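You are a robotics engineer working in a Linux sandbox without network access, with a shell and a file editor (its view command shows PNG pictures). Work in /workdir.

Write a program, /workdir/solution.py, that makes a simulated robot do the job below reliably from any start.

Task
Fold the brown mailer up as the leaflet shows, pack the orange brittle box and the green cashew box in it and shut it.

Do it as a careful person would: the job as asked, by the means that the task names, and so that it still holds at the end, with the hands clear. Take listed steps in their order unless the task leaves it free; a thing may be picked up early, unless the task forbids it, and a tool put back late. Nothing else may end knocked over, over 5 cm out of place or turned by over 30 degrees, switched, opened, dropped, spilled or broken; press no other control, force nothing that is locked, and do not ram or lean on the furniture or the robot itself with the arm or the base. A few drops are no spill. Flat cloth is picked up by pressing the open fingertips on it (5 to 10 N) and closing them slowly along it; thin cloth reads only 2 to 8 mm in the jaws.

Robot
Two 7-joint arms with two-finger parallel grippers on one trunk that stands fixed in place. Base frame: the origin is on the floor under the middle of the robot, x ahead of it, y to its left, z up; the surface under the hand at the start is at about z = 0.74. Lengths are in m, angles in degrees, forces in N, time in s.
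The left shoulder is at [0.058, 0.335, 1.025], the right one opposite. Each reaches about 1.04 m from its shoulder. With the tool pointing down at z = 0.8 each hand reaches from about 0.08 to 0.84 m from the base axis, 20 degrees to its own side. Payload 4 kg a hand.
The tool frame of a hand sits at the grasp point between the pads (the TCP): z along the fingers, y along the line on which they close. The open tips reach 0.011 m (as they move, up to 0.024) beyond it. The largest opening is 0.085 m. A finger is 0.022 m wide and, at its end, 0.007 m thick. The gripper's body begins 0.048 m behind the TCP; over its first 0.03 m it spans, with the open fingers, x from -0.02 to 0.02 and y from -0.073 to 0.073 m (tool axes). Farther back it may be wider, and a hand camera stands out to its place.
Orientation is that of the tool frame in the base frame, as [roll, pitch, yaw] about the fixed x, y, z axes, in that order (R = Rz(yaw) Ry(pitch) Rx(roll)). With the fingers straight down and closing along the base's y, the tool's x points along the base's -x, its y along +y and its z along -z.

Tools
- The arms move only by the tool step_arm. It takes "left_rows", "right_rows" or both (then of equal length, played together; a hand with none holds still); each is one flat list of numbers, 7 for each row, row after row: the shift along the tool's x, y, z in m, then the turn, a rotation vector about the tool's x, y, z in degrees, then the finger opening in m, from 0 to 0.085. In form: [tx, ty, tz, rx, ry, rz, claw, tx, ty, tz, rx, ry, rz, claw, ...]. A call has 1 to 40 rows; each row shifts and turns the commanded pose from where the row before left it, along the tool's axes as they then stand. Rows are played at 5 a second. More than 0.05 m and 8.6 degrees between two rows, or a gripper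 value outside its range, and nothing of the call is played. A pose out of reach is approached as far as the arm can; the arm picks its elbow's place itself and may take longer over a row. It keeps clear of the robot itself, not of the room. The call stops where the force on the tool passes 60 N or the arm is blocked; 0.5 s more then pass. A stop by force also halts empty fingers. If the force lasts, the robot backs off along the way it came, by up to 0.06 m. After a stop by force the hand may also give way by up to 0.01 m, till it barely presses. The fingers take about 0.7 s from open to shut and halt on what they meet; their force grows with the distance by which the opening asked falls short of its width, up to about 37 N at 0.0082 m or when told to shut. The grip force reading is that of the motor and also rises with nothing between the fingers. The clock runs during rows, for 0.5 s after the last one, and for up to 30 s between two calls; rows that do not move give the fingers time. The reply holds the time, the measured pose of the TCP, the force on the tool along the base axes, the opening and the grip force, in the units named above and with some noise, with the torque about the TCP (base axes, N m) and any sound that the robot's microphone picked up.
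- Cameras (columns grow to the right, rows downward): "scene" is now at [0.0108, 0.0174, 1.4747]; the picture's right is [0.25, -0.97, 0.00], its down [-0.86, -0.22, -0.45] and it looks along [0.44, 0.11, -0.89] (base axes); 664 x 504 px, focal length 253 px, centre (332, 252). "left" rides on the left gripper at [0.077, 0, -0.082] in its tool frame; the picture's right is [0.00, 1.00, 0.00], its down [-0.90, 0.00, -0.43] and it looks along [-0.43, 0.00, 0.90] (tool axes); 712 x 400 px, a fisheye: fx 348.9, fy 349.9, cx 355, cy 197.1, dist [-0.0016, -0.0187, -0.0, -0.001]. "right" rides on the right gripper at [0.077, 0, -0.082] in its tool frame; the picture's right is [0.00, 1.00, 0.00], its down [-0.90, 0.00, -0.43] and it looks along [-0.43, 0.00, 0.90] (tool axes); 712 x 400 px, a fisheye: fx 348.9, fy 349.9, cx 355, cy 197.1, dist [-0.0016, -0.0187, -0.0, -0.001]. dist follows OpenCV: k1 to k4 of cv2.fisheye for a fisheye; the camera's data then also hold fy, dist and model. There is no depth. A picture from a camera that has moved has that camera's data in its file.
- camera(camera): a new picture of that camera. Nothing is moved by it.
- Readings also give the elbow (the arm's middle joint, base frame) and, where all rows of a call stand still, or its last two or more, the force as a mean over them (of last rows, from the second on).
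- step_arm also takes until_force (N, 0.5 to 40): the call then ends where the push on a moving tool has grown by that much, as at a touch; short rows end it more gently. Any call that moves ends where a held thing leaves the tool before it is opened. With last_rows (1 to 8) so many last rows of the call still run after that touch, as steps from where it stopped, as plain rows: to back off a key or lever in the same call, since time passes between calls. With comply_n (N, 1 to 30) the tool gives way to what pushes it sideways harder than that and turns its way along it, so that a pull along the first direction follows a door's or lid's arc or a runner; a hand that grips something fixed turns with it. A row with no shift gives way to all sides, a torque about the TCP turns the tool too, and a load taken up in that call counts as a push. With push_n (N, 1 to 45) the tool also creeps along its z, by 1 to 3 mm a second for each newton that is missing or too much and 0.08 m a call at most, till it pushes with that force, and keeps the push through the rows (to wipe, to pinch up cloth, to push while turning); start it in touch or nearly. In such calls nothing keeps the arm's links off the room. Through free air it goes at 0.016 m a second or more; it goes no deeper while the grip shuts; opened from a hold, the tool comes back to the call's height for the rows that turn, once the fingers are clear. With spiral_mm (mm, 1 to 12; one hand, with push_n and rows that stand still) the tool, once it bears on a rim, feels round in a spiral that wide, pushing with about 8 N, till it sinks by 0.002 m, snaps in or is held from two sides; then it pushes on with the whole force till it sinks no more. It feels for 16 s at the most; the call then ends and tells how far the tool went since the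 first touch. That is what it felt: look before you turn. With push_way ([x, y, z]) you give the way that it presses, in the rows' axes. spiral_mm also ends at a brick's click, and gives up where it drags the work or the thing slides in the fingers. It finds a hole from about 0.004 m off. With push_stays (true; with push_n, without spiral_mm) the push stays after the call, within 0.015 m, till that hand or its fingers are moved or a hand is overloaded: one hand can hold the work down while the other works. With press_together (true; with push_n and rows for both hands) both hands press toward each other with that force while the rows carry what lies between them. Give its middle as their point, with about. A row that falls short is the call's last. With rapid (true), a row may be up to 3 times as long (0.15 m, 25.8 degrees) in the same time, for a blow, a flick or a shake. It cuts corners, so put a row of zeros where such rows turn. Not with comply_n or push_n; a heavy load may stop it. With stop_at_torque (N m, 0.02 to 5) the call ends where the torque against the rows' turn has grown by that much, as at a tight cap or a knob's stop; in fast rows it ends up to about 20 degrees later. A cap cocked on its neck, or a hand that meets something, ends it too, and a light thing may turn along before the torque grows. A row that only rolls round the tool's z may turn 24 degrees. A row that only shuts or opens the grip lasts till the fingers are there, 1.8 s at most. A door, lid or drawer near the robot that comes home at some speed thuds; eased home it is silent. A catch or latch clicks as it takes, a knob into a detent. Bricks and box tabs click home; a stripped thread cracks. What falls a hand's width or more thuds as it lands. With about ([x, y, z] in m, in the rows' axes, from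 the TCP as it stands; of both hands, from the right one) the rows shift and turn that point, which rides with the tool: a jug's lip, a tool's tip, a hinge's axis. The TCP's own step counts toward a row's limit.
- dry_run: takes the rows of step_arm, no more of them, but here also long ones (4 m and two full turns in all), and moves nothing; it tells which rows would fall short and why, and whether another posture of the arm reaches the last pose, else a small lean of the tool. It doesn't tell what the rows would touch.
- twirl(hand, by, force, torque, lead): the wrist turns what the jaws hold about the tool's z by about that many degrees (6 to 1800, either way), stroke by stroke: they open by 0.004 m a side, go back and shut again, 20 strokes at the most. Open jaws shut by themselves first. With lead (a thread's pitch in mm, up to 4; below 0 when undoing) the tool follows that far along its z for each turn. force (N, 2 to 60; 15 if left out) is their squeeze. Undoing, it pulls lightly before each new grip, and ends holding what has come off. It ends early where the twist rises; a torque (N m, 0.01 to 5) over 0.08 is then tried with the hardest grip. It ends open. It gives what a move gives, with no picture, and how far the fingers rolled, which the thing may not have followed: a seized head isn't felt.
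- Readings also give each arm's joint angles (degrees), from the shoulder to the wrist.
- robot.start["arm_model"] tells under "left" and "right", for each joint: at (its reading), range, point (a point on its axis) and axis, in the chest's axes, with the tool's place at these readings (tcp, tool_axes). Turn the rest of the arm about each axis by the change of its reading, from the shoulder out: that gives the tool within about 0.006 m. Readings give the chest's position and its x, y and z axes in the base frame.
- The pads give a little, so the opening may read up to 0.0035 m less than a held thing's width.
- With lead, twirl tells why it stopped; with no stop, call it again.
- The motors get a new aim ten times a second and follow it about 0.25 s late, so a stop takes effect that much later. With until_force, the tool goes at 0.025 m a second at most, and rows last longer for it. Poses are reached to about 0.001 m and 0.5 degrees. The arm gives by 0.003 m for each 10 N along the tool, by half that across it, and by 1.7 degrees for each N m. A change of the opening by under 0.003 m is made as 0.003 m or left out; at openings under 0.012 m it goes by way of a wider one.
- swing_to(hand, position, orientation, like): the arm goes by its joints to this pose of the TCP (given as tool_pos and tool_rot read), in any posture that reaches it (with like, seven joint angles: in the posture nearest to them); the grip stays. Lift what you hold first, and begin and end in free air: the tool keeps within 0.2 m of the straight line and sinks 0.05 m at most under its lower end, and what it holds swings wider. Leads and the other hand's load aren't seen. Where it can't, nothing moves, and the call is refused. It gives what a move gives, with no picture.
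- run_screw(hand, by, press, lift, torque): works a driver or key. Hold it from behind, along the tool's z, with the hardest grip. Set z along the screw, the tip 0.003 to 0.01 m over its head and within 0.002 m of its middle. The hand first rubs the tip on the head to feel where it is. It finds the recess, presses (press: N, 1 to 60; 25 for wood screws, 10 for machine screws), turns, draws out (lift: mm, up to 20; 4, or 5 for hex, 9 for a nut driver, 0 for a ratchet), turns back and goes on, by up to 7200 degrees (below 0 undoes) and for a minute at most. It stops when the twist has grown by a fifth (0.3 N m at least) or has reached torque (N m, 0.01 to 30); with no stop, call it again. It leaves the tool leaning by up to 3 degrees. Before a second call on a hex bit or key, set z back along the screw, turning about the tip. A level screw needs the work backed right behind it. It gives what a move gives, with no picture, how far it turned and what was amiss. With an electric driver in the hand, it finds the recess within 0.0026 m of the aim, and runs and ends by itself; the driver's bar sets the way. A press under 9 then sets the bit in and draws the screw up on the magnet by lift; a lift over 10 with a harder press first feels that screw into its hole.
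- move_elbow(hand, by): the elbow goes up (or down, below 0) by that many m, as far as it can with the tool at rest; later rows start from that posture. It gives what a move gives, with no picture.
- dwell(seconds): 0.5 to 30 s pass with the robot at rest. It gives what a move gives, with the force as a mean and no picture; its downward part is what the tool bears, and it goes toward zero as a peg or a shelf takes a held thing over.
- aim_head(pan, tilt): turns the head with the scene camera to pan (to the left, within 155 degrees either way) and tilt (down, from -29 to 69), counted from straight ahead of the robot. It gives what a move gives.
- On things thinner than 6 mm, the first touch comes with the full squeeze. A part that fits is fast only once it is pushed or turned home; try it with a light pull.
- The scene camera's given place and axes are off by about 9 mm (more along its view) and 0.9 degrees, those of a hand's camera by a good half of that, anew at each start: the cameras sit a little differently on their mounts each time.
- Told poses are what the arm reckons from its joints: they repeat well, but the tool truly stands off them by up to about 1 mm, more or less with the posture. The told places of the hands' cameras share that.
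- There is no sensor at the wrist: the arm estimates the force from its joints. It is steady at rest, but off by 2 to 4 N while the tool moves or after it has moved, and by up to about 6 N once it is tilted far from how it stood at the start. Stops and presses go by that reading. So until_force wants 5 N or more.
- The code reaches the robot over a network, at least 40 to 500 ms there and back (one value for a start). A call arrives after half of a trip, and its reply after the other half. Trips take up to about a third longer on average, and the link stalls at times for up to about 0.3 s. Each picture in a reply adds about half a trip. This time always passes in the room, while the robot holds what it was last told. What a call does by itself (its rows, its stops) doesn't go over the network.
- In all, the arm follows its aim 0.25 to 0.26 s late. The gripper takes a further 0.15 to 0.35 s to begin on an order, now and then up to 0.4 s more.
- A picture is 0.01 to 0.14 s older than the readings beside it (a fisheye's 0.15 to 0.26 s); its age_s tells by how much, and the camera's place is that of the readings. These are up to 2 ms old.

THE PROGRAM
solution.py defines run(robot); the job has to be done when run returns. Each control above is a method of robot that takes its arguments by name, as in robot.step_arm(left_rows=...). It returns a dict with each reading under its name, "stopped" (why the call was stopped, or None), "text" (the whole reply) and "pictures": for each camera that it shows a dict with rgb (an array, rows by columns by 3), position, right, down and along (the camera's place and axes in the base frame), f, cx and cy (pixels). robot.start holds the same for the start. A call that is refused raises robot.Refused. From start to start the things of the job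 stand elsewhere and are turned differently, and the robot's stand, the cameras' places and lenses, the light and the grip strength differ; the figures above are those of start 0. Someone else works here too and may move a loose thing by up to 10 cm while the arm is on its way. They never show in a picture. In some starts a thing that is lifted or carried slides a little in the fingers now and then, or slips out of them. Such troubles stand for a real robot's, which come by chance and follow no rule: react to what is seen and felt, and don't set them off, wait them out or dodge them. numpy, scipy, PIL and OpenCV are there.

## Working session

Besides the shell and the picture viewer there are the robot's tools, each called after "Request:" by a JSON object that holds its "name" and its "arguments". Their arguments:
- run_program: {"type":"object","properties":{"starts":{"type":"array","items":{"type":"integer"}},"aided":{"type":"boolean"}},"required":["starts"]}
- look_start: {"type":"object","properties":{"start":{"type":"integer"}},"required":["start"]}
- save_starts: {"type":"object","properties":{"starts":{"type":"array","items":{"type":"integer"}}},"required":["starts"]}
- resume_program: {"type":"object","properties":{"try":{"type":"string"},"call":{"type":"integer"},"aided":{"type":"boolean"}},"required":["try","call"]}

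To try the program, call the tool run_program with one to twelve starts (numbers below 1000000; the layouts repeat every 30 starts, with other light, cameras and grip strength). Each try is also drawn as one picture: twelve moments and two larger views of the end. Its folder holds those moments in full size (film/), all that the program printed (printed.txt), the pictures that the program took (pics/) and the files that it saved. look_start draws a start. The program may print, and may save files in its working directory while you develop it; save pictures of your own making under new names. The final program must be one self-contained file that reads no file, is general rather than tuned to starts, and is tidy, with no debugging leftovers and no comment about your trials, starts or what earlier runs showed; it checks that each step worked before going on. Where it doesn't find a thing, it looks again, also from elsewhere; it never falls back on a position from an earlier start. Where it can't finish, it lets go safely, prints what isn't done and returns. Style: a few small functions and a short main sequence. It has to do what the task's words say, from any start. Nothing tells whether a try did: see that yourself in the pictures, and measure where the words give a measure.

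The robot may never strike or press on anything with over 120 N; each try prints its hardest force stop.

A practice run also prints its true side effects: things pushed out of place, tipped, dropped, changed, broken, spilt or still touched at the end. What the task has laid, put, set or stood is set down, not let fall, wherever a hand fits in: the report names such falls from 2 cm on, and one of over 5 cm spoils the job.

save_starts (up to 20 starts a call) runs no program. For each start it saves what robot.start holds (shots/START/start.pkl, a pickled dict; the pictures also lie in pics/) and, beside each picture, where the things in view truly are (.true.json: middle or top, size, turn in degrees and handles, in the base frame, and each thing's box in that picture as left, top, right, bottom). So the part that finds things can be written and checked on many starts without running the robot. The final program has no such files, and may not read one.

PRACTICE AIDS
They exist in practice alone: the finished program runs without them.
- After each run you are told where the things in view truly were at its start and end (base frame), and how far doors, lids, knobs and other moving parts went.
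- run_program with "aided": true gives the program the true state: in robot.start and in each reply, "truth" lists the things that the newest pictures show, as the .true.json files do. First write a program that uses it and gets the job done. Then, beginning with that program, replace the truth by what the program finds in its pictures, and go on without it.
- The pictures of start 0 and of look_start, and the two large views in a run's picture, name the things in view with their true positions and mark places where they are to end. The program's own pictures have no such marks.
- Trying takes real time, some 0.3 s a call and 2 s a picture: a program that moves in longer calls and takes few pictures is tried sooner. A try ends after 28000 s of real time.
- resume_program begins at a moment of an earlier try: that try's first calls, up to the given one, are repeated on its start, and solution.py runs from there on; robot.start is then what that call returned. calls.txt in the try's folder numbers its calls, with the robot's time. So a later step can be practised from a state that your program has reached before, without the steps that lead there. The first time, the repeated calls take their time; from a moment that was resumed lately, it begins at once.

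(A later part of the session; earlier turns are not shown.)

```bash
cd /workdir && cat runs/031_start2/log.txt | cut -c1-200; cat tab.py; python3 tab.py
```

```text
[dragged] L-135,0,3 f-4,0,9 R131,1,3 f-6,1,12 | M-24,1,1 y2
[dragged] L-135,0,3 f-4,-0,10 R132,2,3 f-5,2,10 | M-8,1,1 y1
[hold] L-17,33,7 f-9,-3,30 R142,-5,60 f-1,-1,-1 | M2,1,1 y-0
[edge] L-17,34,7 f-8,-2,30 R134,92,4 w51 f8,-0,1 | M2,2,1 y-0
[ear58] L-17,34,7 f-8,-2,30 R101,92,56 w50 f3,-0,4 | M2,2,1 y-0 rbe=65
[under] L-17,34,7 f-7,-2,29 R110,91,28 w50 f-0,0,-2 | M2,2,1 y-0 rbe=34
[pinch] L-17,34,7 f-8,-2,30 R120,90,20 w3 f1,0,-2 | M2,2,1 y-0 rbe=45
[wall] L-16,34,7 f-7,-2,30 R120,60,36 w3 f-1,2,-9 | M2,2,1 y-0 B=61
[let go] L-16,34,7 f-6,-2,29 R153,59,62 w30 f-1,-1,-3 | M3,2,1 y-0 B=24 rbe=30
[flat] L-16,34,7 f-5,-1,28 R149,76,9 f-3,-2,2 | M3,2,1 y-0 B=13 rbe=-1
[up] L-16,34,7 f-6,-1,28 R123,59,49 f-0,1,-1 | M3,2,1 y-0 B=16 rbe=12
[hold] L-54,-90,9 f-13,-4,41 R120,58,49 f-1,0,-1 | M0,0,2 y-0
[behind] L-53,-90,9 f-13,-3,42 R130,199,26 f-1,-0,-2 | M0,0,2 y-0 B=22
[B60] L-53,-90,9 f-13,-3,41 R131,146,112 f-1,1,-4 | M0,0,11 y-0 tilt9 B=43 F=9 LID=3 rw=7
[B82] L-53,-90,9 f-13,-4,42 R131,93,136 f-1,3,-1 | M-0,-1,13 y-0 tilt11 F=11 LID=6 lo=2 rw=10
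[B92] L-53,-90,9 f-12,-3,41 R12,71,53 f1,4,1 | M0,0,2 y-0 B=91 F=0 LID=0 rw=1
[B110] L-53,-90,9 f-13,-3,42 R12,56,53 f-0,6,2 | M0,0,3 y-0 tilt1 B=107 ro=-2
[B125] L-53,-90,9 f-12,-3,42 R12,41,48 f0,3,2 | M0,0,3 y-0 tilt1 B=124 rbe=1 ro=-0
[B139] L-53,-90,9 f-12,-3,42 R11,31,41 f0,7,3 | M0,0,3 y-0 tilt1 B=136 lbe=-2 rbe=-1
[held] L-53,-90,9 f-11,-2,42 R11,30,40 f0,5,2 | M0,0,3 y-0 tilt1 lbe=-5 rbe=-5
[off] L-53,-90,9 f-11,-2,42 R10,139,59 f-1,1,-0 | M0,0,2 y-0 B=79 lbe=-1 rbe=6
[out] L-53,-89,9 f-12,-3,42 R219,129,80 f-1,1,0 | M0,0,2 y-0
[hold] L-17,-31,6 f-7,-3,34 R221,129,80 f-2,0,0 | M2,1,1 y-0
[edge] L-17,-31,6 f-7,-3,34 R133,-91,4 w51 f10,1,4 | M2,1,1 y-0
[ear58] L-17,-31,6 f-6,-3,33 R101,-91,55 w50 f4,-0,4 | M2,1,1 y-0 rfe=64
[under] L-17,-31,6 f-5,-3,33 R111,-92,27 w50 f0,-0,-2 | M2,1,1 y-0 rfe=32
[pinch] L-16,-31,6 f-5,-3,33 R120,-91,20 w3 f-0,1,-1 | M2,1,1 y-0 rfe=45
[wall] L-16,-31,6 f-4,-3,32 R120,-67,37 w3 f0,-2,2 | M2,1,1 y-0 F=49
[let go] L-16,-31,6 f-5,-3,33 R155,-66,63 w30 f-2,0,-2 | M2,2,1 y-0 F=22 rfe=29
[flat] L-16,-30,6 f-4,-2,33 R150,-76,9 f-1,2,3 | M2,2,1 y-0 F=12 rfe=-1
[up] L-16,-30,6 f-4,-2,32 R125,-60,48 f-1,0,-1 | M3,2,1 y-0 F=16 rfe=11
[hold] L-12,12,4 f-5,-2,21 R122,-62,48 f-1,1,-0 | M0,0,1 y-0
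[behind] L-12,12,4 f-5,-2,21 R30,-145,6 f-0,1,-0 | M0,0,1 y-0
[F90] L-11,15,4 f-2,2,20 R31,-76,47 f-1,-2,-1 | M1,4,1 y2 B=76 F=85
[F105] L-11,15,4 f-2,3,20 R31,-64,46 f0,-4,2 | M1,4,1 y2 F=98
[F120] L-12,15,5 f-2,2,21 R30,-53,44 f-1,-7,5 | M1,4,3 y2 tilt1 F=112 ro=-3 rt=2
[F141] L-12,16,4 f-1,3,19 R31,-38,33 f-1,-3,5 | M1,5,1 y2 F=135 lo=0 rfe=-0 ro=0
[held] L-12,16,4 f-1,3,19 R31,-38,32 f-1,-3,4 | M1,5,1 y2 lfe=-3 rfe=-3
[off] L-12,16,4 f-1,2,19 R31,-106,39 f-1,1,-1 | M1,5,1 y2 F=80 lfe=-1 rfe=8
[parked] L-169,-50,140 f1,2,2 R171,-50,138 f-1,0,-0 | M1,4,1 y2
[hold] L-18,1,4 f-4,-1,18 R168,-60,138 f-2,-0,-1 | M1,-0,1 y0
[behind] L-18,1,4 f-4,-1,18 R151,85,32 f-1,1,1 <right hand out of reach, approached as far as the arm can: row 4 (row 4: joint 6, 7 at its end (1 is at the shoulder); short by 0.024 m and 2.0 degrees)
[ear1_45] L-18,1,4 f-4,-1,18 R146,86,22 f-2,1,1 <right hand out of reach, approached as far as the arm can: row 1 (row 1: joint 6, 7 at its end (1 is at the shoulder); short by 0.012 m and 1.0 degrees
[ear1_100] L-18,1,4 f-4,-1,18 R99,18,27 f-1,1,-2 | M1,1,1 y0 B=81 rbe=99
[ear1_150] L-18,1,4 f-4,-1,18 R64,31,24 f0,0,-1 | M1,1,1 y0 B=75 rbe=149
[off] L-18,1,4 f-3,-0,17 R139,20,27 f-2,1,-1 | M1,1,1 y0 rbe=88
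[behind] L-18,1,4 f-3,-0,18 R141,-90,10 f-2,-1,-2 | M1,1,1 y0
[ear-1_45] L-18,1,4 f-3,-0,17 R142,-42,21 f-2,-1,-1 | M1,1,1 y0 rfe=44
[ear-1_100] L-18,1,4 f-3,-0,18 R100,-18,27 f0,1,-1 | M1,1,1 y0 rfe=102
[ear-1_150] L-18,1,4 f-2,0,17 R64,-32,24 f-0,1,-1 | M1,1,1 y0 F=77 rfe=151
[off] L-17,1,4 f-3,0,18 R140,-21,26 f-2,1,-1 | M1,1,1 y0 rfe=89
[parked] L-170,-50,139 f0,1,1 R169,-50,140 f-1,1,-2 | M1,-0,1 y0
[hold] L-170,-50,140 f0,2,1 R20,1,3 f0,-3,20 q9,47,-59,88,39,59,103 e0.36,0.29,1.32 | M0,0,1 y0
[behind] L-141,90,10 f-0,2,2 R20,1,3 f0,-2,20 q9,88,-66,29,25,87,147 e0.48,0.28,1.04 | M0,0,1 y0
[ear1_45] L-141,41,22 f-1,2,2 R20,1,3 f0,-3,20 ELB0.41 q-11,78,-66,83,35,38,136 e0.46,0.41,1.12 | M0,0,1 y0 lbe=46
[ear1_100] L-99,19,27 f-1,1,2 R20,1,3 f0,-2,20 q-1,66,-52,97,40,13,121 e0.44,0.35,1.20 | M0,0,1 y0 lbe=99
[ear1_150] L-64,32,25 f-1,1,1 R20,1,3 f0,-2,20 q16,57,-35,94,39,9,110 e0.40,0.24,1.26 | M0,0,1 y0 B=71 lbe=147
[off] L-139,21,28 f1,3,0 R20,1,3 f1,-3,21 ELB0.42 q-12,75,-64,92,38,29,130 e0.45,0.42,1.14 | M0,1,1 y0 lbe=87
[behind] L-141,-89,10 f-0,1,2 R20,1,3 f0,-2,20 q52,41,6,120,43,-11,84 e0.23,0.11,1.34 | M0,1,1 y0
[ear-1_45] L-142,-41,22 f-2,0,1 R20,1,3 f0,-2,20 q4,57,-51,104,54,22,97 e0.41,0.32,1.26 | M-1,1,1 y0 lfe=44
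[ear-1_100] L-99,-18,27 f-1,1,3 R20,1,3 f-0,-2,20 q4,67,-60,86,46,40,109 e0.45,0.31,1.19 | M-1,1,1 y0 lfe=102
[ear-1_150] L-64,-32,24 f-1,3,2 R20,1,3 f-0,-2,20 q9,71,-62,77,42,47,112 e0.45,0.28,1.17 | M-1,1,1 y0 F=75 lfe=151
[off] L-140,-21,26 f1,1,1 R20,1,3 f0,-2,20 q0,62,-56,98,51,29,104 e0.43,0.34,1.23 | M-1,1,1 y0 lfe=90
[parked] L-169,-50,140 f1,1,1 R169,-50,140 f-1,0,-2 q9,48,-60,88,41,60,102 e0.37,0.29,1.31 | M-1,1,1 y0
[hold] L-23,1,3 f-5,-1,21 R170,-52,140 f-0,1,-2 | M2,-0,1 y0
[edge] L-22,1,3 f-5,-1,22 R210,1,4 w51 f8,-0,3 | M2,-0,1 y0
[side10] L-22,1,3 f-5,-1,21 R207,0,26 w51 f5,2,-0 | M2,-0,1 y0 ri=8 ro=2 rt=8
[side30] L-22,1,3 f-5,-1,21 R187,-0,63 w50 f-1,1,-0 | M2,-0,1 y0 ri=-2 ro=0 rt=2
[side60] L-22,1,3 f-5,-1,22 R138,-0,103 w50 f-1,1,-1 | M2,-0,1 y0
[behind] L-22,1,3 f-5,-1,22 R287,0,39 w75 f0,0,-1 | M2,-0,1 y0
[up] L-22,1,3 f-4,-1,21 R154,-1,115 w75 f-0,-0,-1 | M2,-0,1 y0
[over30] L-22,1,3 f-4,-1,21 R124,-0,111 w75 f0,-0,0 | M2,-0,1 y0
[over60] L-22,1,3 f-4,-1,21 R105,-1,94 w75 f-0,0,0 | M2,-0,1 y0
[over90] L-22,1,3 f-4,-1,21 R89,-0,69 w75 f-0,1,-1 | M2,-0,1 y0
[over120] L-22,1,3 f-4,-1,21 R93,-1,44 w75 f0,0,-0 | M2,-0,1 y0
[over150] L-22,1,3 f-4,-1,21 R109,-0,26 w75 f-1,-0,-1 | M2,-0,1 y0
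[pinch40] L-22,1,3 f-4,-1,21 R99,-0,23 w40 f0,0,0 | M2,-0,1 y0
[pinch20] L-22,1,3 f-4,-1,21 R99,-0,23 w20 f0,-0,-0 | M2,1,1 y0
[pinch0] L-22,1,3 f-4,-1,21 R100,-0,23 w3 f-0,1,-1 | M2,1,1 y0 rbe=92 rfe=92
[open] L-22,1,3 f-4,-0,21 R99,-0,23 w40 f-0,1,-0 | M2,1,1 y0 rbe=88 rfe=89
[parked] L-169,-50,140 f1,2,0 R170,-50,139 f-1,-0,-1 | M2,-0,1 y0
import json,glob,pickle
for s in range(30):
    T={}
    for c in ['scene','left','right']:
        for t in json.load(open(f'shots/{s}/pics/000_{c}.true.json'))['things']:
            T[t['name']]=t
    d=pickle.load(open(f'shots/{s}/start.pkl','rb'))
    out=f'{s:2d} '
    for n,t in T.items():
        if 'moves' in t: continue
        if 'inside' in n: out+=f" in {t['size']}"; continue
        out+=f"| {n[:9]} {t.get('centre')} {t.get('size')} {t.get('yaw')} "
    print(out)
    if s==0: print(list(T))
 0 | brown mai [0.364, -0.151, 0.741] [0.206, 0.123, 0.003] -96.0 | orange br [0.382, 0.297, 0.749] [0.095, 0.045, 0.018] -34.0  in [0.162, 0.096]| green cas [0.429, 0.153, 0.75] [0.08, 0.05, 0.02] -27.0 | leaflet [0.674, 0.261, 0.873] [0.42, 0.193, 0.265] -92.0 
['brown mailer', 'orange brittle box', 'brown mailer inside', 'green cashew box', 'leaflet', 'brown mailer back wall', 'brown mailer left inner wall', 'brown mailer lid', 'brown mailer left back ear', 'brown mailer left outer wall', 'brown mailer right back ear', 'brown mailer left lid wing', 'brown mailer left wall top', 'brown mailer front wall', 'brown mailer right outer wall', 'brown mailer right lid wing']
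 1 | brown mai [0.354, -0.075, 0.741] [0.206, 0.123, 0.003] -89.0 | orange br [0.498, 0.169, 0.749] [0.095, 0.045, 0.018] -169.0  in [0.162, 0.096]| green cas [0.456, 0.252, 0.75] [0.08, 0.05, 0.02] -166.0 | leaflet [0.684, 0.27, 0.873] [0.42, 0.193, 0.265] -90.0 
 2 | brown mai [0.482, -0.13, 0.741] [0.206, 0.123, 0.003] -85.0 | orange br [0.53, 0.176, 0.749] [0.095, 0.045, 0.018] -7.0  in [0.162, 0.096]| green cas [0.421, 0.306, 0.75] [0.08, 0.05, 0.02] -1.0 | leaflet [0.728, 0.278, 0.873] [0.42, 0.193, 0.265] -92.0 
 3 | brown mai [0.408, -0.102, 0.741] [0.206, 0.123, 0.003] -94.0 | orange br [0.435, 0.285, 0.749] [0.095, 0.045, 0.018] 44.0  in [0.162, 0.096]| green cas [0.529, 0.123, 0.75] [0.08, 0.05, 0.02] 69.0 | leaflet [0.684, 0.27, 0.873] [0.42, 0.193, 0.265] -90.0 
 4 | brown mai [0.482, -0.141, 0.741] [0.206, 0.123, 0.003] -68.0 | orange br [0.41, 0.308, 0.749] [0.095, 0.045, 0.018] 34.0  in [0.162, 0.096]| green cas [0.457, 0.19, 0.75] [0.08, 0.05, 0.02] 161.0 | leaflet [0.72, 0.357, 0.873] [0.42, 0.193, 0.265] -92.0 
 5 | brown mai [0.332, -0.128, 0.741] [0.206, 0.123, 0.003] -102.0 | orange br [0.33, 0.2, 0.749] [0.095, 0.045, 0.018] 47.0  in [0.162, 0.096]| green cas [0.487, 0.209, 0.75] [0.08, 0.05, 0.02] -6.0 | leaflet [0.684, 0.27, 0.873] [0.42, 0.193, 0.265] -90.0 
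 6 | brown mai [0.503, -0.119, 0.741] [0.206, 0.123, 0.003] 114.0 | orange br [0.326, 0.246, 0.749] [0.095, 0.045, 0.018] 53.0  in [0.162, 0.096]| green cas [0.496, 0.222, 0.75] [0.08, 0.05, 0.02] 85.0 | leaflet [0.684, 0.27, 0.873] [0.42, 0.193, 0.265] -90.0 
 7 | brown mai [0.353, -0.098, 0.741] [0.206, 0.123, 0.003] -113.0 | orange br [0.509, 0.12, 0.749] [0.095, 0.045, 0.018] -47.0  in [0.162, 0.096]| green cas [0.44, 0.295, 0.75] [0.08, 0.05, 0.02] 10.0 | leaflet [0.684, 0.27, 0.873] [0.42, 0.193, 0.265] -90.0 
 8 | brown mai [0.422, -0.005, 0.741] [0.206, 0.123, 0.003] -102.0 | orange br [0.392, 0.426, 0.749] [0.095, 0.045, 0.018] 37.0  in [0.162, 0.096]| green cas [0.452, 0.295, 0.75] [0.08, 0.05, 0.02] 138.0 | leaflet [0.707, 0.358, 0.873] [0.42, 0.193, 0.265] -87.0 
 9 | brown mai [0.471, -0.209, 0.741] [0.206, 0.123, 0.003] -63.0 | orange br [0.427, 0.177, 0.749] [0.095, 0.045, 0.018] -43.0  in [0.162, 0.096]| green cas [0.458, 0.299, 0.75] [0.08, 0.05, 0.02] -138.0 
10 | brown mai [0.36, -0.123, 0.741] [0.206, 0.123, 0.003] -82.0 | orange br [0.321, 0.172, 0.749] [0.095, 0.045, 0.018] -175.0  in [0.162, 0.096]| green cas [0.379, 0.268, 0.75] [0.08, 0.05, 0.02] 132.0 | leaflet [0.628, 0.253, 0.873] [0.42, 0.193, 0.265] -100.0 
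11 | brown mai [0.46, -0.067, 0.741] [0.206, 0.123, 0.003] -138.0 | orange br [0.415, 0.197, 0.749] [0.095, 0.045, 0.018] 135.0  in [0.162, 0.096]| green cas [0.533, 0.265, 0.75] [0.08, 0.05, 0.02] -49.0 
12 | brown mai [0.34, -0.104, 0.741] [0.206, 0.123, 0.003] -119.0 | orange br [0.345, 0.212, 0.749] [0.095, 0.045, 0.018] -31.0  in [0.162, 0.096]| green cas [0.479, 0.23, 0.75] [0.08, 0.05, 0.02] 43.0 | leaflet [0.65, 0.26, 0.873] [0.42, 0.193, 0.265] -91.0 
13 | brown mai [0.442, -0.097, 0.741] [0.206, 0.123, 0.003] -108.0 | orange br [0.347, 0.228, 0.749] [0.095, 0.045, 0.018] -19.0  in [0.162, 0.096]| green cas [0.466, 0.253, 0.75] [0.08, 0.05, 0.02] 66.0 | leaflet [0.662, 0.272, 0.873] [0.42, 0.193, 0.265] -91.0 
14 | brown mai [0.467, -0.082, 0.741] [0.206, 0.123, 0.003] -123.0 | orange br [0.425, 0.18, 0.749] [0.095, 0.045, 0.018] 4.0  in [0.162, 0.096]| green cas [0.474, 0.286, 0.75] [0.08, 0.05, 0.02] 61.0 | leaflet [0.778, 0.245, 0.873] [0.42, 0.193, 0.265] -91.0 
15 | brown mai [0.459, -0.171, 0.741] [0.206, 0.123, 0.003] -81.0 | orange br [0.357, 0.13, 0.749] [0.095, 0.045, 0.018] -4.0  in [0.162, 0.096]| green cas [0.447, 0.323, 0.75] [0.08, 0.05, 0.02] 160.0 | leaflet [0.656, 0.264, 0.873] [0.42, 0.193, 0.265] -85.0 
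16 | brown mai [0.345, -0.081, 0.741] [0.206, 0.123, 0.003] -84.0 | orange br [0.346, 0.354, 0.749] [0.095, 0.045, 0.018] -118.0  in [0.162, 0.096]| green cas [0.313, 0.213, 0.75] [0.08, 0.05, 0.02] 9.0 | leaflet [0.664, 0.299, 0.873] [0.42, 0.193, 0.265] -92.0 
17 | brown mai [0.338, -0.07, 0.741] [0.206, 0.123, 0.003] -98.0 | orange br [0.314, 0.244, 0.749] [0.095, 0.045, 0.018] 150.0  in [0.162, 0.096]| green cas [0.496, 0.147, 0.75] [0.08, 0.05, 0.02] -83.0 | leaflet [0.676, 0.316, 0.873] [0.42, 0.193, 0.265] -90.0 
18 | brown mai [0.337, -0.061, 0.741] [0.206, 0.123, 0.003] -110.0 | orange br [0.301, 0.185, 0.749] [0.095, 0.045, 0.018] -73.0  in [0.162, 0.096]| green cas [0.416, 0.272, 0.75] [0.08, 0.05, 0.02] 121.0 | leaflet [0.645, 0.276, 0.873] [0.42, 0.193, 0.265] -93.0 
19 | brown mai [0.379, -0.045, 0.741] [0.206, 0.123, 0.003] -113.0 | orange br [0.348, 0.278, 0.749] [0.095, 0.045, 0.018] 73.0  in [0.162, 0.096]| green cas [0.467, 0.283, 0.75] [0.08, 0.05, 0.02] 159.0 | leaflet [0.664, 0.306, 0.873] [0.42, 0.193, 0.265] -90.0 
20 | brown mai [0.446, -0.065, 0.741] [0.206, 0.123, 0.003] -95.0 | orange br [0.608, 0.258, 0.749] [0.095, 0.045, 0.018] 172.0  in [0.162, 0.096]| green cas [0.468, 0.327, 0.75] [0.08, 0.05, 0.02] -175.0 
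21 | brown mai [0.391, -0.115, 0.741] [0.206, 0.123, 0.003] -84.0 | orange br [0.285, 0.25, 0.749] [0.095, 0.045, 0.018] 22.0  in [0.162, 0.096]| green cas [0.415, 0.282, 0.75] [0.08, 0.05, 0.02] -168.0 | leaflet [0.63, 0.301, 0.873] [0.42, 0.193, 0.265] -98.0 
22 | brown mai [0.516, -0.159, 0.741] [0.206, 0.123, 0.003] 18.0 | orange br [0.336, 0.266, 0.749] [0.095, 0.045, 0.018] 96.0  in [0.162, 0.096]| green cas [0.57, 0.163, 0.75] [0.08, 0.05, 0.02] -101.0 | leaflet [0.734, 0.27, 0.873] [0.42, 0.193, 0.265] -90.0 
23 | brown mai [0.422, -0.135, 0.741] [0.206, 0.123, 0.003] 162.0 | orange br [0.416, 0.128, 0.749] [0.095, 0.045, 0.018] -28.0  in [0.162, 0.096]| green cas [0.499, 0.299, 0.75] [0.08, 0.05, 0.02] -126.0 | leaflet [0.684, 0.27, 0.873] [0.42, 0.193, 0.265] -90.0 
24 | brown mai [0.528, -0.094, 0.741] [0.206, 0.123, 0.003] -112.0 | orange br [0.496, 0.387, 0.749] [0.095, 0.045, 0.018] -10.0  in [0.162, 0.096]| green cas [0.6, 0.251, 0.75] [0.08, 0.05, 0.02] 49.0 | leaflet [0.784, 0.32, 0.873] [0.42, 0.193, 0.265] -90.0 
25 | brown mai [0.461, -0.058, 0.741] [0.206, 0.123, 0.003] -84.0 | orange br [0.376, 0.356, 0.749] [0.095, 0.045, 0.018] 136.0  in [0.162, 0.096]| green cas [0.51, 0.39, 0.75] [0.08, 0.05, 0.02] -79.0 | leaflet [0.702, 0.359, 0.873] [0.42, 0.193, 0.265] -92.0 
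26 | brown mai [0.496, -0.098, 0.741] [0.206, 0.123, 0.003] -97.0 | orange br [0.403, 0.232, 0.749] [0.095, 0.045, 0.018] -147.0  in [0.162, 0.096]| green cas [0.328, 0.078, 0.75] [0.08, 0.05, 0.02] 74.0 | leaflet [0.726, 0.272, 0.873] [0.42, 0.193, 0.265] -90.0 
27 | brown mai [0.396, -0.061, 0.741] [0.206, 0.123, 0.003] -109.0 | orange br [0.301, 0.207, 0.749] [0.095, 0.045, 0.018] -33.0  in [0.162, 0.096]| green cas [0.513, 0.31, 0.75] [0.08, 0.05, 0.02] -116.0 | leaflet [0.674, 0.28, 0.873] [0.42, 0.193, 0.265] -91.0 
28 | brown mai [0.34, -0.126, 0.741] [0.206, 0.123, 0.003] -106.0 | orange br [0.352, 0.246, 0.749] [0.095, 0.045, 0.018] -84.0  in [0.162, 0.096]| green cas [0.453, 0.195, 0.75] [0.08, 0.05, 0.02] 153.0 | leaflet [0.679, 0.276, 0.873] [0.42, 0.193, 0.265] -91.0 
29 | brown mai [0.441, -0.084, 0.741] [0.206, 0.123, 0.003] -120.0 | orange br [0.44, 0.199, 0.749] [0.095, 0.045, 0.018] -168.0  in [0.162, 0.096]| green cas [0.561, 0.258, 0.75] [0.08, 0.05, 0.02] 78.0 | leaflet [0.784, 0.27, 0.873] [0.42, 0.193, 0.265] -90.0 
```

```bash
cd /workdir && for r in 045 046 049 050; do echo "### $r"; cat runs/${r}_start2/log.txt | cut -c1-190; done; tail -30 runs/046_start2/solution.py; cat runs/051_start2/printed.txt
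```

```text
### 045
[hold] L-16,1,3 f-4,-2,20 R170,-52,140 f-0,0,-0 | M2,-0,1 y0 B=71 F=75 lbe=87 lfe=90 rbe=88 rfe=89
[edge] L-16,1,3 f-4,-2,20 R210,1,4 w51 f7,-0,3 | M2,-0,1 y0
[side20] L-16,1,3 f-4,-2,20 R206,1,26 w51 f6,1,-0 | M2,-0,1 y0 ri=9 ro=2 rt=9
[side30] L-16,1,3 f-4,-2,20 R201,1,36 w51 f7,1,2 | M2,-0,1 y0 ri=15 ro=0 rt=15
[side40] L-16,1,3 f-4,-2,20 R194,0,46 w51 f8,1,4 | M2,-0,1 y0 ri=26
[side55] L-16,1,3 f-4,-2,20 R179,0,57 w51 f5,1,5 | M2,-0,1 y0 ri=47
[behind] L-16,1,3 f-4,-2,20 R255,-1,7 f-1,0,-2 | M2,-0,1 y0 ri=19 rt=3
[up20] L-16,2,3 f-4,-1,19 R208,-0,52 f-1,1,-1 | M1,-0,1 y0 ri=33 ro=15 rt=10
[up50] L-16,2,3 f-4,-1,19 R168,0,96 f-1,1,-0 | M1,-0,1 y0 ri=37 ro=39 rt=12
[up90] L-16,2,3 f-3,-1,19 R92,-0,113 f0,-0,0 | M1,1,1 y0 ro=79
[back] L-15,2,3 f-3,-1,19 R191,-0,75 f-1,0,-2 | M1,1,1 y0 ri=20 ro=38 rt=4
[above] L-100,-0,80 w85 f-0,1,1 R190,-0,75 f-1,0,-1 | M-1,0,1 y-0
[on ears] L-98,1,66 w87 f0,1,10 R190,-0,75 f-1,1,-1 | M-1,0,1 y-0 B=73 F=79
[ears73] L-99,0,59 w76 f1,1,6 R190,-0,75 f-1,1,-1 | M-1,0,1 y-0 B=82 F=89
[ears61] L-98,0,56 w63 f-1,1,8 R190,-0,75 f-1,1,-1 | M0,4,1 y-1 F=92 lfe=88
[ears53] L-99,0,53 w56 f-0,0,8 R190,-0,75 f-1,1,-1 | M1,5,1 y-1 F=89 lbe=84 lfe=85
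[fork] L-99,0,53 w56 f-1,1,8 R125,0,111 w75 f-1,0,-0 | M1,5,1 y-1 ri=29 ro=88 rt=8
[over] L-99,1,53 w56 f-1,1,7 R103,0,35 w76 f-2,1,1 | M1,5,1 y-1 ri=118 rt=17
[outer] L-99,1,53 w56 f-1,1,6 R92,30,27 w33 f4,0,-1 | M4,8,3 y-0 tilt1 B=84 lbe=82 lfe=81 rbe=90 ri=135 ro=90
[inner] L-99,1,53 w56 f1,1,6 R101,31,21 w11 f-1,2,0 | M2,8,1 y-0 lbe=84 lfe=84 ri=123 rt=54
   (again)
[press] L-99,-1,52 w56 f-1,1,7 R100,31,11 w9 f6,-6,35 | M1,8,1 y-0 B=89 ri=90 rt=91
[loose] L-99,-1,52 w56 f-1,1,7 R99,31,11 w14 f5,-7,38 | M1,8,1 y-0 ri=86 rt=94
[shut] L-99,-0,52 w56 f-1,1,7 R101,31,11 w10 f8,-5,37 | M1,8,1 y-0
[loose] L-99,-0,52 w56 f-2,1,7 R99,32,11 w14 f5,-5,37 | M1,8,1 y-0
[shut] L-99,-0,51 w56 f-2,1,7 R100,31,10 w10 f7,-6,36 | M1,8,1 y-0
[loose] L-99,0,51 w56 f-1,1,8 R99,32,11 w14 f6,-5,37 | M0,8,1 y-0
[shut] L-99,0,51 w56 f-1,1,8 R100,32,11 w9 f6,-3,35 | M0,8,1 y-0
[loose] L-99,0,51 w56 f-0,0,7 R99,31,11 w14 f5,-5,38 | M0,8,1 y-0 lfe=86
[shut] L-99,0,51 w56 f-0,0,7 R100,32,11 w9 f5,-5,38 | M0,8,1 y-0
[up] L-99,0,51 w56 f-1,-0,8 R101,30,91 w40 f-1,-0,-4 | M0,7,1 y-0
[free] L-99,-16,88 w53 f-1,2,0 R100,30,90 w40 f-1,-0,-3 | M0,7,1 y-0
[parked] L-170,-50,138 f1,1,2 R171,-51,138 f-1,1,-1 | M0,7,1 y-0
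  all: rt=93 rw=1 lw=0 lfe=85 rfe=90 ro=90 ri=86 lt=0 li=-0 lo=0 lbe=84 rbe=90
-----
[hold] L-170,-58,138 f-1,2,2 R19,1,3 f2,-5,28 q7,49,-63,88,44,61,100 e0.37,0.30,1.30 | M0,0,1 y-0 F=91
[edge] L-209,1,4 w51 f-9,1,9 R19,1,3 f2,-5,28 q7,62,-54,88,54,52,102 e0.43,0.29,1.23 | M0,0,1 y-0
[side20] L-206,1,23 w51 f-7,2,0 R19,1,3 f2,-5,28 q6,60,-55,88,53,54,102 e0.42,0.30,1.24 | M0,0,1 y-0 li=7 lo=2 lt=7
[side30] L-201,1,33 w51 f-9,0,2 R19,1,3 f2,-5,28 q7,60,-56,86,52,56,103 e0.42,0.29,1.24 | M0,0,1 y-0 li=14 lo=0 lt=14
[side40] L-194,0,43 w51 f-9,2,5 R19,1,3 f2,-5,28 q8,59,-56,85,51,57,103 e0.42,0.29,1.24 | M0,0,1 y-0 li=24 lt=16
[side55] L-179,0,56 w51 f-8,1,8 R19,1,3 f2,-5,28 q10,59,-56,82,50,59,104 e0.41,0.28,1.25 | M0,0,1 y-0 li=48 lt=12
[behind] L-251,-2,39 f-0,3,1 R18,2,3 f0,-2,6 STOP row 7 (left hand): the arm was blocked (upper arm on something outside); the commanded pose is now the measured one <the left upper arm lean
### 046
[elbow] L-170,-58,138 f1,2,2 R171,-57,138 f-1,1,-1 <left hand out of reach, approached as far as the arm can: row 1> q41,33,-0,90,-9,50,141 e0.24,0.18,1.38 | M0,0,1 y-0 lbe=84 lfe=85 rbe=90 
[hold] L-170,-58,138 f0,2,1 R19,1,3 f2,-6,26 q41,33,-0,90,-9,50,141 e0.24,0.18,1.38 | M0,0,1 y-0 B=90 F=91
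[edge] L-209,-0,4 w51 f-6,2,6 R19,1,3 f2,-6,26 q35,48,0,90,-10,38,150 e0.32,0.15,1.31 | M0,0,1 y-0
[side20] L-206,-1,25 w51 f-6,1,0 R19,1,3 f2,-6,26 q35,46,0,89,-10,41,149 e0.31,0.16,1.31 | M0,0,1 y-0 li=6 lo=4 lt=6
[side30] L-202,-1,35 w51 f-6,1,0 R19,1,3 f2,-6,26 q36,46,1,88,-9,43,148 e0.31,0.16,1.32 | M0,0,1 y-0 li=12 lt=12
[side40] L-193,-1,45 w51 f-8,2,4 R19,1,3 f2,-6,26 q37,45,1,86,-9,44,147 e0.30,0.16,1.32 | M0,0,1 y-0 li=22 lo=-0 lt=18
[side55] L-179,-1,57 w51 f-5,-0,6 R19,1,3 f2,-6,26 q38,45,1,84,-9,47,145 e0.30,0.15,1.32 | M0,0,1 y-0 li=43
[behind] L-256,-1,9 f-0,3,2 R19,1,3 f2,-6,26 q-5,52,-33,107,-9,16,170 e0.39,0.36,1.29 | M0,0,1 y-0 li=17 lt=4
[up20] L-208,-1,53 f-0,2,1 R19,2,3 f3,-3,24 q-1,48,-37,103,1,22,154 e0.37,0.34,1.31 | M3,2,1 y-0 li=30 lo=14 lt=12
[up50] L-168,-1,97 f-2,1,2 R19,2,3 f2,-2,24 q17,42,-26,90,4,39,139 e0.33,0.25,1.34 | M3,2,1 y-0 li=39 lo=32 lt=16
[up90] L-92,-1,114 f-1,2,3 R19,2,3 f2,-3,24 q40,54,-15,54,13,74,124 e0.32,0.12,1.28 | M3,2,1 y-0 lfe=89 li=37 lo=74
[back] L-192,-1,78 f-2,2,4 R19,2,3 f3,-2,24 q4,44,-34,99,0,27,149 e0.35,0.31,1.33 | M3,2,1 y-0 li=32 lo=24 lt=12
[hold] L-205,-3,77 f-0,1,1 R101,0,45 w10 f1,-1,8 q5,44,-34,99,0,27,149 e0.35,0.31,1.33 | M0,1,1 y-0 li=18 lo=29 lt=6
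[fork] L-125,-1,114 w75 f0,1,2 R101,0,45 w10 f1,-0,8 q39,52,-14,60,12,70,125 e0.32,0.13,1.29 | M0,1,1 y-0 lbe=89 li=35 lo=80 lt=14
[over] L-104,-1,36 w75 f1,1,3 R101,1,45 w10 f1,-0,8 q41,59,-13,59,13,63,123 e0.34,0.10,1.24 | M0,1,1 y-0 li=49 lo=88 lt=87
[outer] L-90,29,27 w33 f1,2,1 R100,1,45 w10 f0,0,7 q67,55,14,82,33,34,91 e0.20,0.02,1.27 | M0,2,1 y-0 li=55 lt=98
[inner] L-100,30,25 w10 f3,2,6 R100,1,45 w10 f0,1,7 q67,54,15,84,34,31,90 e0.20,0.02,1.27 | M0,2,1 y-0 li=109 lo=90 lt=71
[press] L-100,30,12 w10 f-11,-5,31 R100,1,45 w10 f0,2,6 <heard: click, click> q67,56,15,83,34,32,89 e0.20,0.01,1.26 | M0,2,1 y-0 li=97 lt=84
[loose 2] L-98,29,10 w14 f-12,-6,31 R100,1,45 w10 f1,2,6 q66,55,14,84,34,30,89 e0.21,0.01,1.26 | M0,2,1 y-0 lfe=90 li=86 lt=94
[up] L-100,29,90 w40 f-1,2,0 R100,1,45 w10 f0,1,7 q65,48,13,82,32,39,96 e0.20,0.05,1.31 | M0,2,1 y-0
[free] L-100,30,89 w40 f-1,2,0 R101,0,86 w35 f-1,0,-1 q66,48,13,82,32,39,96 e0.20,0.05,1.31 | M0,2,1 y-0
[parked] L-169,-51,140 f-0,1,2 R170,-50,140 f-1,1,-2 q31,36,-17,85,4,52,130 e0.28,0.21,1.36 | M0,2,1 y-0
  all: rw=1 lt=93 rt=92 lw=0 lfe=90 rfe=90 lo=90 ro=90 li=86 ri=87 rbe=90 lbe=90
### 049
[parked] L-169,-50,140 f-0,2,1 R100,-0,45 w10 f0,1,7 q31,37,-18,85,5,52,130 e0.28,0.21,1.36 | M0,0,1 y0 B=90 F=90 lfe=90 li=86 lo=90 lt=93 rfe=90 ri=87 ro=90 rt=93
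[free] L-133,-1,139 f-0,2,0 R101,-1,82 w35 f-1,1,-0 q31,37,-18,85,5,52,130 e0.28,0.21,1.36 | M1,2,1 y0
[parked] L-132,-1,140 f-1,1,1 R171,-51,137 f0,1,-2 q31,37,-18,85,5,52,130 e0.28,0.21,1.36 | M1,2,1 y0 lbe=90
[over] L-377,77,49 w70 f-1,2,0 R169,-52,137 f-0,0,-2 q35,43,27,96,-25,47,10 e0.30,0.17,1.33 | M0,0,1 y0
[grip] L-377,76,2 w43 f0,2,2 R169,-52,137 f-0,0,-2 q34,47,25,97,-27,42,12 e0.32,0.16,1.31 | M0,0,1 y0
[carried] L-21,4,89 w43 f0,0,0 R169,-52,137 f-0,-0,-2 q46,57,-16,53,14,72,121 e0.31,0.08,1.26 | M0,0,1 y0
[down] L-22,4,6 w43 f-1,1,3 R169,-52,137 f-0,0,-2 q46,62,-15,57,16,62,119 e0.32,0.07,1.22 | M0,0,1 y0
[open] L-22,4,34 w52 f-2,0,1 R169,-52,137 f-0,0,-2 q46,60,-16,57,15,65,120 e0.32,0.07,1.23 | M0,0,1 y0
[nudged] L-10,3,33 f-1,0,1 R169,-52,137 f0,-0,-2 q47,61,-14,53,14,67,120 e0.31,0.06,1.23 | M-2,-0,1 y0
   item [-49.   1.  12.] -88.99999999999999
[over] L-508,-33,49 w75 f-1,1,2 R169,-52,137 f-1,1,-2 q20,31,22,122,-22,31,19 e0.27,0.26,1.38 | M-2,-0,1 y0
[grip] L-507,-33,2 w48 f-1,1,2 R169,-52,137 f-0,1,-2 q17,37,18,124,-28,24,24 e0.30,0.26,1.36 | M-2,-0,1 y0
[carried] L26,3,89 w48 f-2,1,1 R169,-52,137 f-1,0,-1 q49,64,-19,37,18,80,119 e0.31,0.05,1.21 | M-2,-0,1 y0
[down] L27,4,5 w48 f-0,1,2 R169,-52,137 f-1,0,-1 q49,69,-19,42,19,71,118 e0.32,0.04,1.18 | M-2,-0,1 y0
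[open] L26,4,33 w58 f1,2,0 R169,-52,137 f-1,0,-1 q49,67,-19,41,18,74,118 e0.32,0.04,1.19 | M-2,-0,1 y0
   item [27.  0. 13.] -89.99999999999999
[parked] L-170,-51,139 f-1,1,1 R169,-52,137 f-1,0,-1 q23,32,-28,97,10,47,127 e0.26,0.25,1.38 | M-2,-0,1 y0
  all: lt=93 rt=92 lw=0 rw=1 lfe=90 rfe=90 lo=90 ro=90 li=86 ri=88 lbe=90 LID=-0
[over wing] L-130,61,185 w40 f-0,2,1 R171,-52,137 f-0,-0,-1 q53,40,34,74,-38,68,-103 e0.23,0.12,1.34 | M0,0,1 y0
[pinched] L-130,60,134 w3 f-0,3,2 R171,-52,137 f-0,-0,-1 q53,43,34,79,-41,62,-99 e0.24,0.10,1.33 | M1,-1,2 y0
[behind] L-130,61,134 w3 f-0,1,1 R-75,88,217 f-1,1,-1 q53,43,34,79,-41,62,-99 e0.24,0.10,1.33 | M1,-1,2 y0
[T45] L-127,57,134 w3 f0,-3,2 R-75,40,221 f-2,7,0 q53,43,34,80,-41,61,-98 e0.24,0.10,1.33 | M-6,-15,2 y-8 LID=2 T=32 lw=6
[T90] L-128,59,134 w3 f1,-1,1 R-76,17,187 f-1,4,3 q53,43,34,79,-41,61,-98 e0.24,0.10,1.33 | M-6,-14,2 y-7 T=89
[T120] L-130,61,134 w3 f1,0,2 R-75,17,167 f-1,1,3 q53,43,34,79,-41,62,-99 e0.24,0.10,1.33 | M-4,-6,2 y-4 T=122 lw=3
[T142] L-130,61,134 w3 f-2,3,2 R-75,23,153 f-0,-2,3 q53,43,34,79,-41,62,-99 e0.24,0.10,1.33 | M-2,-4,2 y-2 T=143
[held] L-130,61,134 w3 f-1,4,2 R-74,23,151 f0,-2,1 q53,43,34,79,-41,62,-99 e0.24,0.10,1.33 | M2,2,2 y2 LID=0 lw=-1
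[off] L-130,61,134 w3 f-0,1,1 R-76,29,213 f0,1,-2 q53,43,34,79,-41,62,-99 e0.24,0.10,1.33 | M3,2,1 y2 T=86
[behind] L-130,61,134 w3 f-0,1,2 R128,86,126 f-2,1,-1 q53,43,34,79,-41,62,-99 e0.24,0.10,1.33 | M3,2,2 y2
[W45] L-130,61,134 w3 f-0,2,0 R129,39,126 f-2,0,-3 q53,43,34,79,-41,62,-99 e0.24,0.10,1.33 | M-9,-14,2 y-8 lw=8 rw=3
[W90] L-134,63,134 w3 f-7,3,2 R104,18,126 f7,-1,-2 q53,43,34,79,-41,62,-99 e0.24,0.10,1.33 | M-23,-20,1 y-15 lw=15 rw=11
[W120] L-144,69,134 w3 f-16,5,2 R89,19,128 f18,-4,4 q52,43,34,79,-41,62,-99 e0.24,0.11,1.33 | M-33,-15,2 y-15 lw=17 rw=26
[W145] L-153,73,134 w3 f-27,8,3 R79,28,130 f31,-9,9 q52,43,35,80,-40,62,-99 e0.24,0.11,1.33 | M-41,-10,5 y-14 tilt3 LID=4 rw=34
[held] L-153,73,134 w3 f-28,7,3 R79,29,130 f29,-8,11 !!left off 25 q[52.1, 42.9, 35.1, 79.4, -40.0, 61.8, -99.5] q52,43,35,79,-40,62,-100 e0.24,0.11,1.33 | M-41,-10,5 y-14 tilt3
[off] L-130,61,133 w3 f1,1,1 R140,10,126 f-1,2,-1 q53,43,34,79,-41,62,-99 e0.24,0.10,1.33 | M-10,-17,3 y-10 tilt1 LID=0 lw=10 rw=19
[rim] L-131,55,190 w40 f2,2,1 R108,-49,55 f-0,0,2 q53,40,35,74,-38,69,-103 e0.23,0.11,1.35 | M-36,-45,1 y-25 B=91 LID=2 lw=7 rt=92
[behind] L-127,86,130 f0,2,3 R107,-49,55 f-0,1,3 q8,62,-21,59,-32,74,92 e0.43,0.28,1.23 | M-36,-45,1 y-25
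[W45] L-130,39,130 f-3,4,2 R108,-49,55 f1,1,3 q0,51,-28,89,-40,48,110 e0.38,0.33,1.29 | M-33,-61,1 y-17 lw=12
[W90] L-104,21,130 f-8,4,5 R110,-50,54 f5,-1,3 q-3,48,-39,105,-52,23,126 e0.37,0.35,1.31 | M-21,-65,1 y-15 LID=3 T=87 lw=50 rw=30
[W120] L-89,26,130 f-16,8,7 R113,-51,53 f12,-4,-2 q-7,51,-52,111,-58,3,135 e0.38,0.38,1.29 | M-7,-60,1 y-15 T=93 lw=64 rw=47
[W145] L-78,41,131 f-21,10,8 R116,-53,53 f17,-5,1 ELB0.39 q-8,56,-61,112,-56,-12,137 e0.40,0.39,1.26 | M-5,-52,2 y-20 lw=102
[held] L-77,41,131 f-20,10,7 R116,-53,53 f17,-6,1 ELB0.39 q-8,57,-62,112,-56,-12,137 e0.40,0.39,1.26 | M-5,-52,1 y-20 lw=106
[off] L-141,10,130 f1,2,2 R108,-49,54 f-0,2,0 q-6,49,-35,98,-40,39,114 e0.37,0.37,1.30 | M-16,-66,1 y-13 LID=1 lw=62 rw=42
[parked] L-169,-51,139 f-0,1,1 R171,-51,136 f-1,1,-1 q18,33,-30,95,10,50,140 e0.28,0.26,1.38 | M-31,-69,1 y-15 T=86 rw=25
  all: lw=62 rw=25 lt=93 lo=90 lfe=90 li=86 lbe=90 T=86 rt=91 LID=0 ro=90 ri=88
[rim] L-106,-48,64 f-1,-1,18 R191,68,136 f-1,1,-1 q22,38,-18,106,-16,34,91 e0.30,0.24,1.36 | M0,0,1 y-0
[fork] L-105,-47,64 f-1,-0,19 R27,28,143 w85 f-1,0,-1 q22,38,-18,106,-16,34,91 e0.30,0.24,1.36 | M0,0,1 y-0
[L10] L-105,-47,64 f-1,-0,19 R26,6,140 w85 f-1,3,-1 q22,38,-18,106,-16,34,91 e0.30,0.24,1.36 | M0,0,2 y-0 LID=8
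[L25] L-106,-47,64 f-1,1,19 R27,-14,134 w85 f-0,5,1 q22,38,-18,106,-16,34,91 e0.30,0.24,1.36 | M3,-7,1 y-4 LID=17
[L40] L-106,-46,64 f-2,1,18 R26,-30,125 w85 f1,5,5 q22,38,-18,105,-16,34,91 e0.30,0.24,1.36 | M8,-20,1 y-11 LID=22 lw=64
[L50] L-106,-46,64 f-2,1,18 R27,-38,120 w86 f6,8,12 q22,38,-18,105,-16,34,91 e0.30,0.24,1.36 | M10,-29,1 y-15 lt=95
[T85] L-106,-46,64 f-3,1,19 R29,-24,120 w74 f9,12,14 q22,38,-18,105,-16,34,91 e0.30,0.24,1.36 | M9,-30,1 y-16 LID=15 T=106
[T105] L-107,-47,64 f-3,1,18 R27,-19,109 w60 f2,4,7 q22,38,-18,105,-16,34,91 e0.30,0.24,1.36 | M10,-31,1 y-16 LID=21 T=134 lw=62
   (again)
[T116] L-107,-46,64 f-2,0,17 R26,-14,108 w55 f3,-2,5 q22,38,-18,106,-15,34,91 e0.30,0.24,1.36 | M10,-31,2 y-16 T=140
[L58] L-107,-47,64 f-2,-1,18 R24,-14,105 w55 f4,9,26 q22,38,-18,105,-15,34,91 e0.30,0.24,1.36 | M10,-31,2 y-16 LID=24 T=143 li=84 lw=60
[L66] L-107,-46,65 f-1,2,5 R26,-16,108 w55 f1,2,5 STOP row 2 (right hand): the force on the tool passed its limit at 68 N (the readings are from after the stop); the commanded pose is now th
### 050
[over wing] L-129,62,185 w40 f0,1,2 R171,-52,137 f-1,0,-0 | M0,0,1 y0 lbe=90 li=86 lo=90 lt=93 rfe=90 ri=88 ro=90 rt=92
[pinched] L-130,62,134 w3 f-1,1,3 R171,-52,137 f-1,1,-0 | M1,-1,2 y0
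[behind] L-130,61,134 w3 f0,2,2 R-76,89,221 f-2,1,-1 | M1,-1,2 y0 B=90 F=90 lfe=90
[T45] L-128,58,134 w3 f0,-4,2 R-76,41,225 f-2,7,-1 | M-4,-13,2 y-6 T=30 lw=5
[T90] L-128,60,134 w3 f2,-2,1 R-76,18,191 f-2,3,3 | M-4,-11,1 y-5 T=84
[T120] L-129,61,134 w3 f2,-0,1 R-76,18,173 f-0,1,5 | M-5,-10,2 y-5 T=116
[T142] L-130,62,133 w3 f-1,3,1 R-76,24,158 f-1,-2,4 | M-2,-4,2 y-2 T=139 lw=2
[held] L-130,62,133 w3 f-2,4,4 R-75,24,156 f-0,-2,1 | M1,1,1 y1 T=140 lw=-1
[off] L-130,61,134 w3 f0,2,1 R100,-1,215 f-2,2,-2 | M2,0,2 y1 T=84
[wall] L5,-62,33 w3 f-3,1,9 R98,-3,215 f-1,1,-1 | M1,-1,1 y-0
[behind] L5,-62,33 w3 f-2,1,10 R130,88,125 f-1,1,-1 | M1,-1,1 y-0
[W45] L6,-62,33 w3 f-3,-0,10 R132,37,125 f0,3,-2 | M1,-2,3 y-0 tilt1 LID=8 rw=21
[W90] L5,-62,33 w3 f-2,1,8 R101,16,124 f2,2,-2 | M1,-2,3 y-0 tilt1 LID=6 rw=90
[W120] L5,-62,33 w3 f-2,1,10 R78,16,125 f1,-0,-2 | M-0,-2,1 y-0 LID=2 rw=122
[W145] L5,-62,33 w3 f-3,0,10 R60,28,125 f1,-1,-2 | M-0,-1,1 y-0 LID=-1 rw=144
[held] L6,-62,33 w3 f-2,1,7 R60,28,125 f1,-1,-2 | M-0,-1,1 y-0 rw=142
[off] L6,-62,33 w3 f-0,-0,9 R141,11,125 f-1,1,-2 | M1,-1,1 y-0 rw=84
[parked] L-170,-50,139 f1,2,1 R170,-50,140 f-0,1,-1 | M-0,-1,1 y-0
[wall] L-170,-50,139 f-1,2,2 R-5,-61,34 w3 f0,-2,15 q19,33,-35,97,16,48,121 e0.28,0.26,1.38 | M1,1,1 y-0
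[behind] L-130,88,124 f1,3,2 R-5,-61,34 w3 f-1,-2,12 q-0,58,-33,74,-27,56,87 e0.42,0.34,1.25 | M1,2,2 y-0
[W45] L-132,38,124 f-0,6,2 R-5,-61,34 w3 f-1,-3,12 ELB0.39 q-9,52,-44,101,-35,27,101 e0.38,0.39,1.29 | M1,2,3 y-0 tilt2 lw=28
[W90] L-102,17,124 f-3,3,1 R-5,-61,34 w3 f0,-2,15 ELB0.39 q-10,54,-56,113,-38,-2,107 e0.39,0.39,1.28 | M1,2,3 y-0 tilt1 lw=88
[W120] L-78,17,124 f-2,2,2 R-5,-60,34 w3 f-1,-2,13 q-5,55,-61,117,-39,-18,108 e0.40,0.37,1.27 | M1,2,1 y-0 LID=1 lw=118
[W145] L-61,28,124 f-2,1,1 R-5,-60,34 w3 f-1,-1,10 q1,54,-59,116,-40,-24,107 e0.40,0.33,1.27 | M1,2,1 y-0 LID=-2 lw=137
[held] L-61,27,124 f-2,1,2 R-5,-60,33 w3 f0,-1,12 q1,54,-59,116,-39,-25,107 e0.40,0.33,1.27 | M1,2,1 y-0
[off] L-141,11,125 f1,4,3 R-5,-60,33 w3 f0,-2,13 ELB0.42 q-14,52,-50,110,-35,17,104 e0.38,0.42,1.29 | M1,2,1 y-0 lw=81
[parked] L-170,-50,139 f0,1,0 R170,-49,140 f-1,-0,-0 q19,33,-35,97,17,48,120 e0.28,0.26,1.38 | M1,-0,1 y-0
  all: rw=84 lw=81 rt=92 lt=93 rfe=90 lfe=90 ro=90 lo=90 ri=88 li=86 lbe=90 T=84
[rim] L-106,1,63 f-4,-2,21 R169,-50,140 f-0,1,-0 | M2,1,1 y-1
[fork] L-106,2,62 f-4,-1,21 R-40,29,147 w85 f-1,1,-1 | M2,2,1 y-1
[L10] L-106,2,62 f-4,-1,20 R-40,7,142 w85 f-1,3,-1 | M2,2,1 y-1 LID=8
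[L25] L-106,2,62 f-4,-1,20 R-40,-12,138 w85 f-2,4,-0 | M2,2,1 y-1 LID=22
[L40] L-106,-0,61 f-3,-0,18 R-37,-25,132 w86 f6,10,9 | M4,-21,2 y-11 lt=95
[L50] L-107,0,59 f-2,-0,16 R-40,-39,121 w87 f1,2,6 | M4,-27,1 y-14 LID=35 lw=87 rw=86
[T85] L-107,0,59 f-3,0,16 R-39,-23,121 w66 f3,6,11 | M4,-27,1 y-14 LID=31 T=114 lw=85
[T105] L-107,1,59 f-3,0,16 R-40,-20,111 w58 f1,0,4 | M4,-27,1 y-14 LID=37 T=127 lw=87
[T116] L-107,1,59 f-3,1,16 R-40,-15,109 w55 f-0,0,4 | M4,-27,1 y-14 T=134
[L58] L-107,1,59 f-3,1,16 R-41,-19,97 w55 f-2,2,2 | M4,-27,1 y-14 LID=45 T=136 rw=88
[L66] L-107,1,59 f-2,1,15 R-41,-21,86 w55 f-2,3,0 | M4,-27,1 y-14 LID=53
[L69] L-107,1,59 f-2,1,15 R-41,-23,82 w55 f-3,1,2 | M4,-27,1 y-14 LID=57
[opened] L-108,-0,51 f1,3,2 R-40,-38,76 w85 f-0,2,2 | M4,-32,1 y-12 F=88 T=109
[L77] L-108,-0,51 f1,3,2 R-40,-40,75 w88 f1,1,18 | M4,-32,1 y-12 T=111
[L85] L-108,-0,51 f1,3,2 R-40,-41,74 w87 f5,0,38 | M4,-32,1 y-12 LID=59 T=115
[L93] L-108,-1,51 f1,3,2 R-40,-41,74 w87 f7,-3,57 | M4,-32,1 y-12 F=90
[held] L-108,-1,51 f1,3,2 R-40,-46,67 w84 f4,-9,45 | M4,-31,1 y-13 LID=74 T=124
   (again)
[up] L-108,-0,51 f0,2,2 R-40,-63,110 w85 f-0,1,-0 | M4,-38,1 y-10 LID=50 T=84 lt=93
[parked] L-108,-0,51 f-1,3,1 R172,-51,144 w18 f0,-3,7 | M174,-88,2 y-91 LID=34 T=139 rw=86
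[parked] L-170,-50,139 f-0,2,2 R172,-51,144 w18 f1,-2,8 | M174,-87,1 y-91
  all: T=139 LID=34 lw=86 lt=93 rw=86 li=87 lo=90 B=91 F=90 lbe=90 lfe=90 rt=91
    A.move(at(97, -5, 8.3), step=0.003); say(rig, 'press')
    for shut in (6, 6, 3, 0):
        A.move(*[at(97, -7, 14)] * 5); say(rig, f'loose {rig.clicks}')
        if rig.clicks:
            break
        A.move(*[at(97, -6, shut)] * 5); say(rig, 'shut')
    A.move(at(99, 10, 14), at(100, 20, 25), at(100, 24, 40), at(100, 24, 40), at(100, 90, 40)); say(rig, 'up')


def fold_side(rig, A, H, first):
    lift_side(rig, A, H)
    H.move(H.at([18, 0, 80], 270, 0, 3)); locate(rig)
    if first:
        hold_ears(rig, H)
    else:
        H.move(H.at([100, 0, 85], w=35), H.at([100, 0, 45], w=35), *[H.at([100, 0, 45], w=6)] * 3, H.at([100, 0, 41], w=6)); say(rig, 'hold')
    roll_side(rig, A)
    if first:
        H.move(H.at([100, -4, 64], 180, w=53), H.at([100, -15, 90], 180, w=53)); say(rig, 'free')
    else:
        H.move(*[H.at([100, 0, 45], w=35)] * 3, H.at([100, 0, 85], w=35)); say(rig, 'free')
    park(rig, A, H)

def run(robot):
    global QLOG
    rig = Rig(robot); L, R = Hand(rig, 'left'), Hand(rig, 'right')
    QLOG = 'left'
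    locate(rig)
    rig.last = robot.move_elbow(hand='left', by=0.2); say(rig, 'elbow')
    fold_side(rig, L, R, False); snap(rig, 'scene')
```

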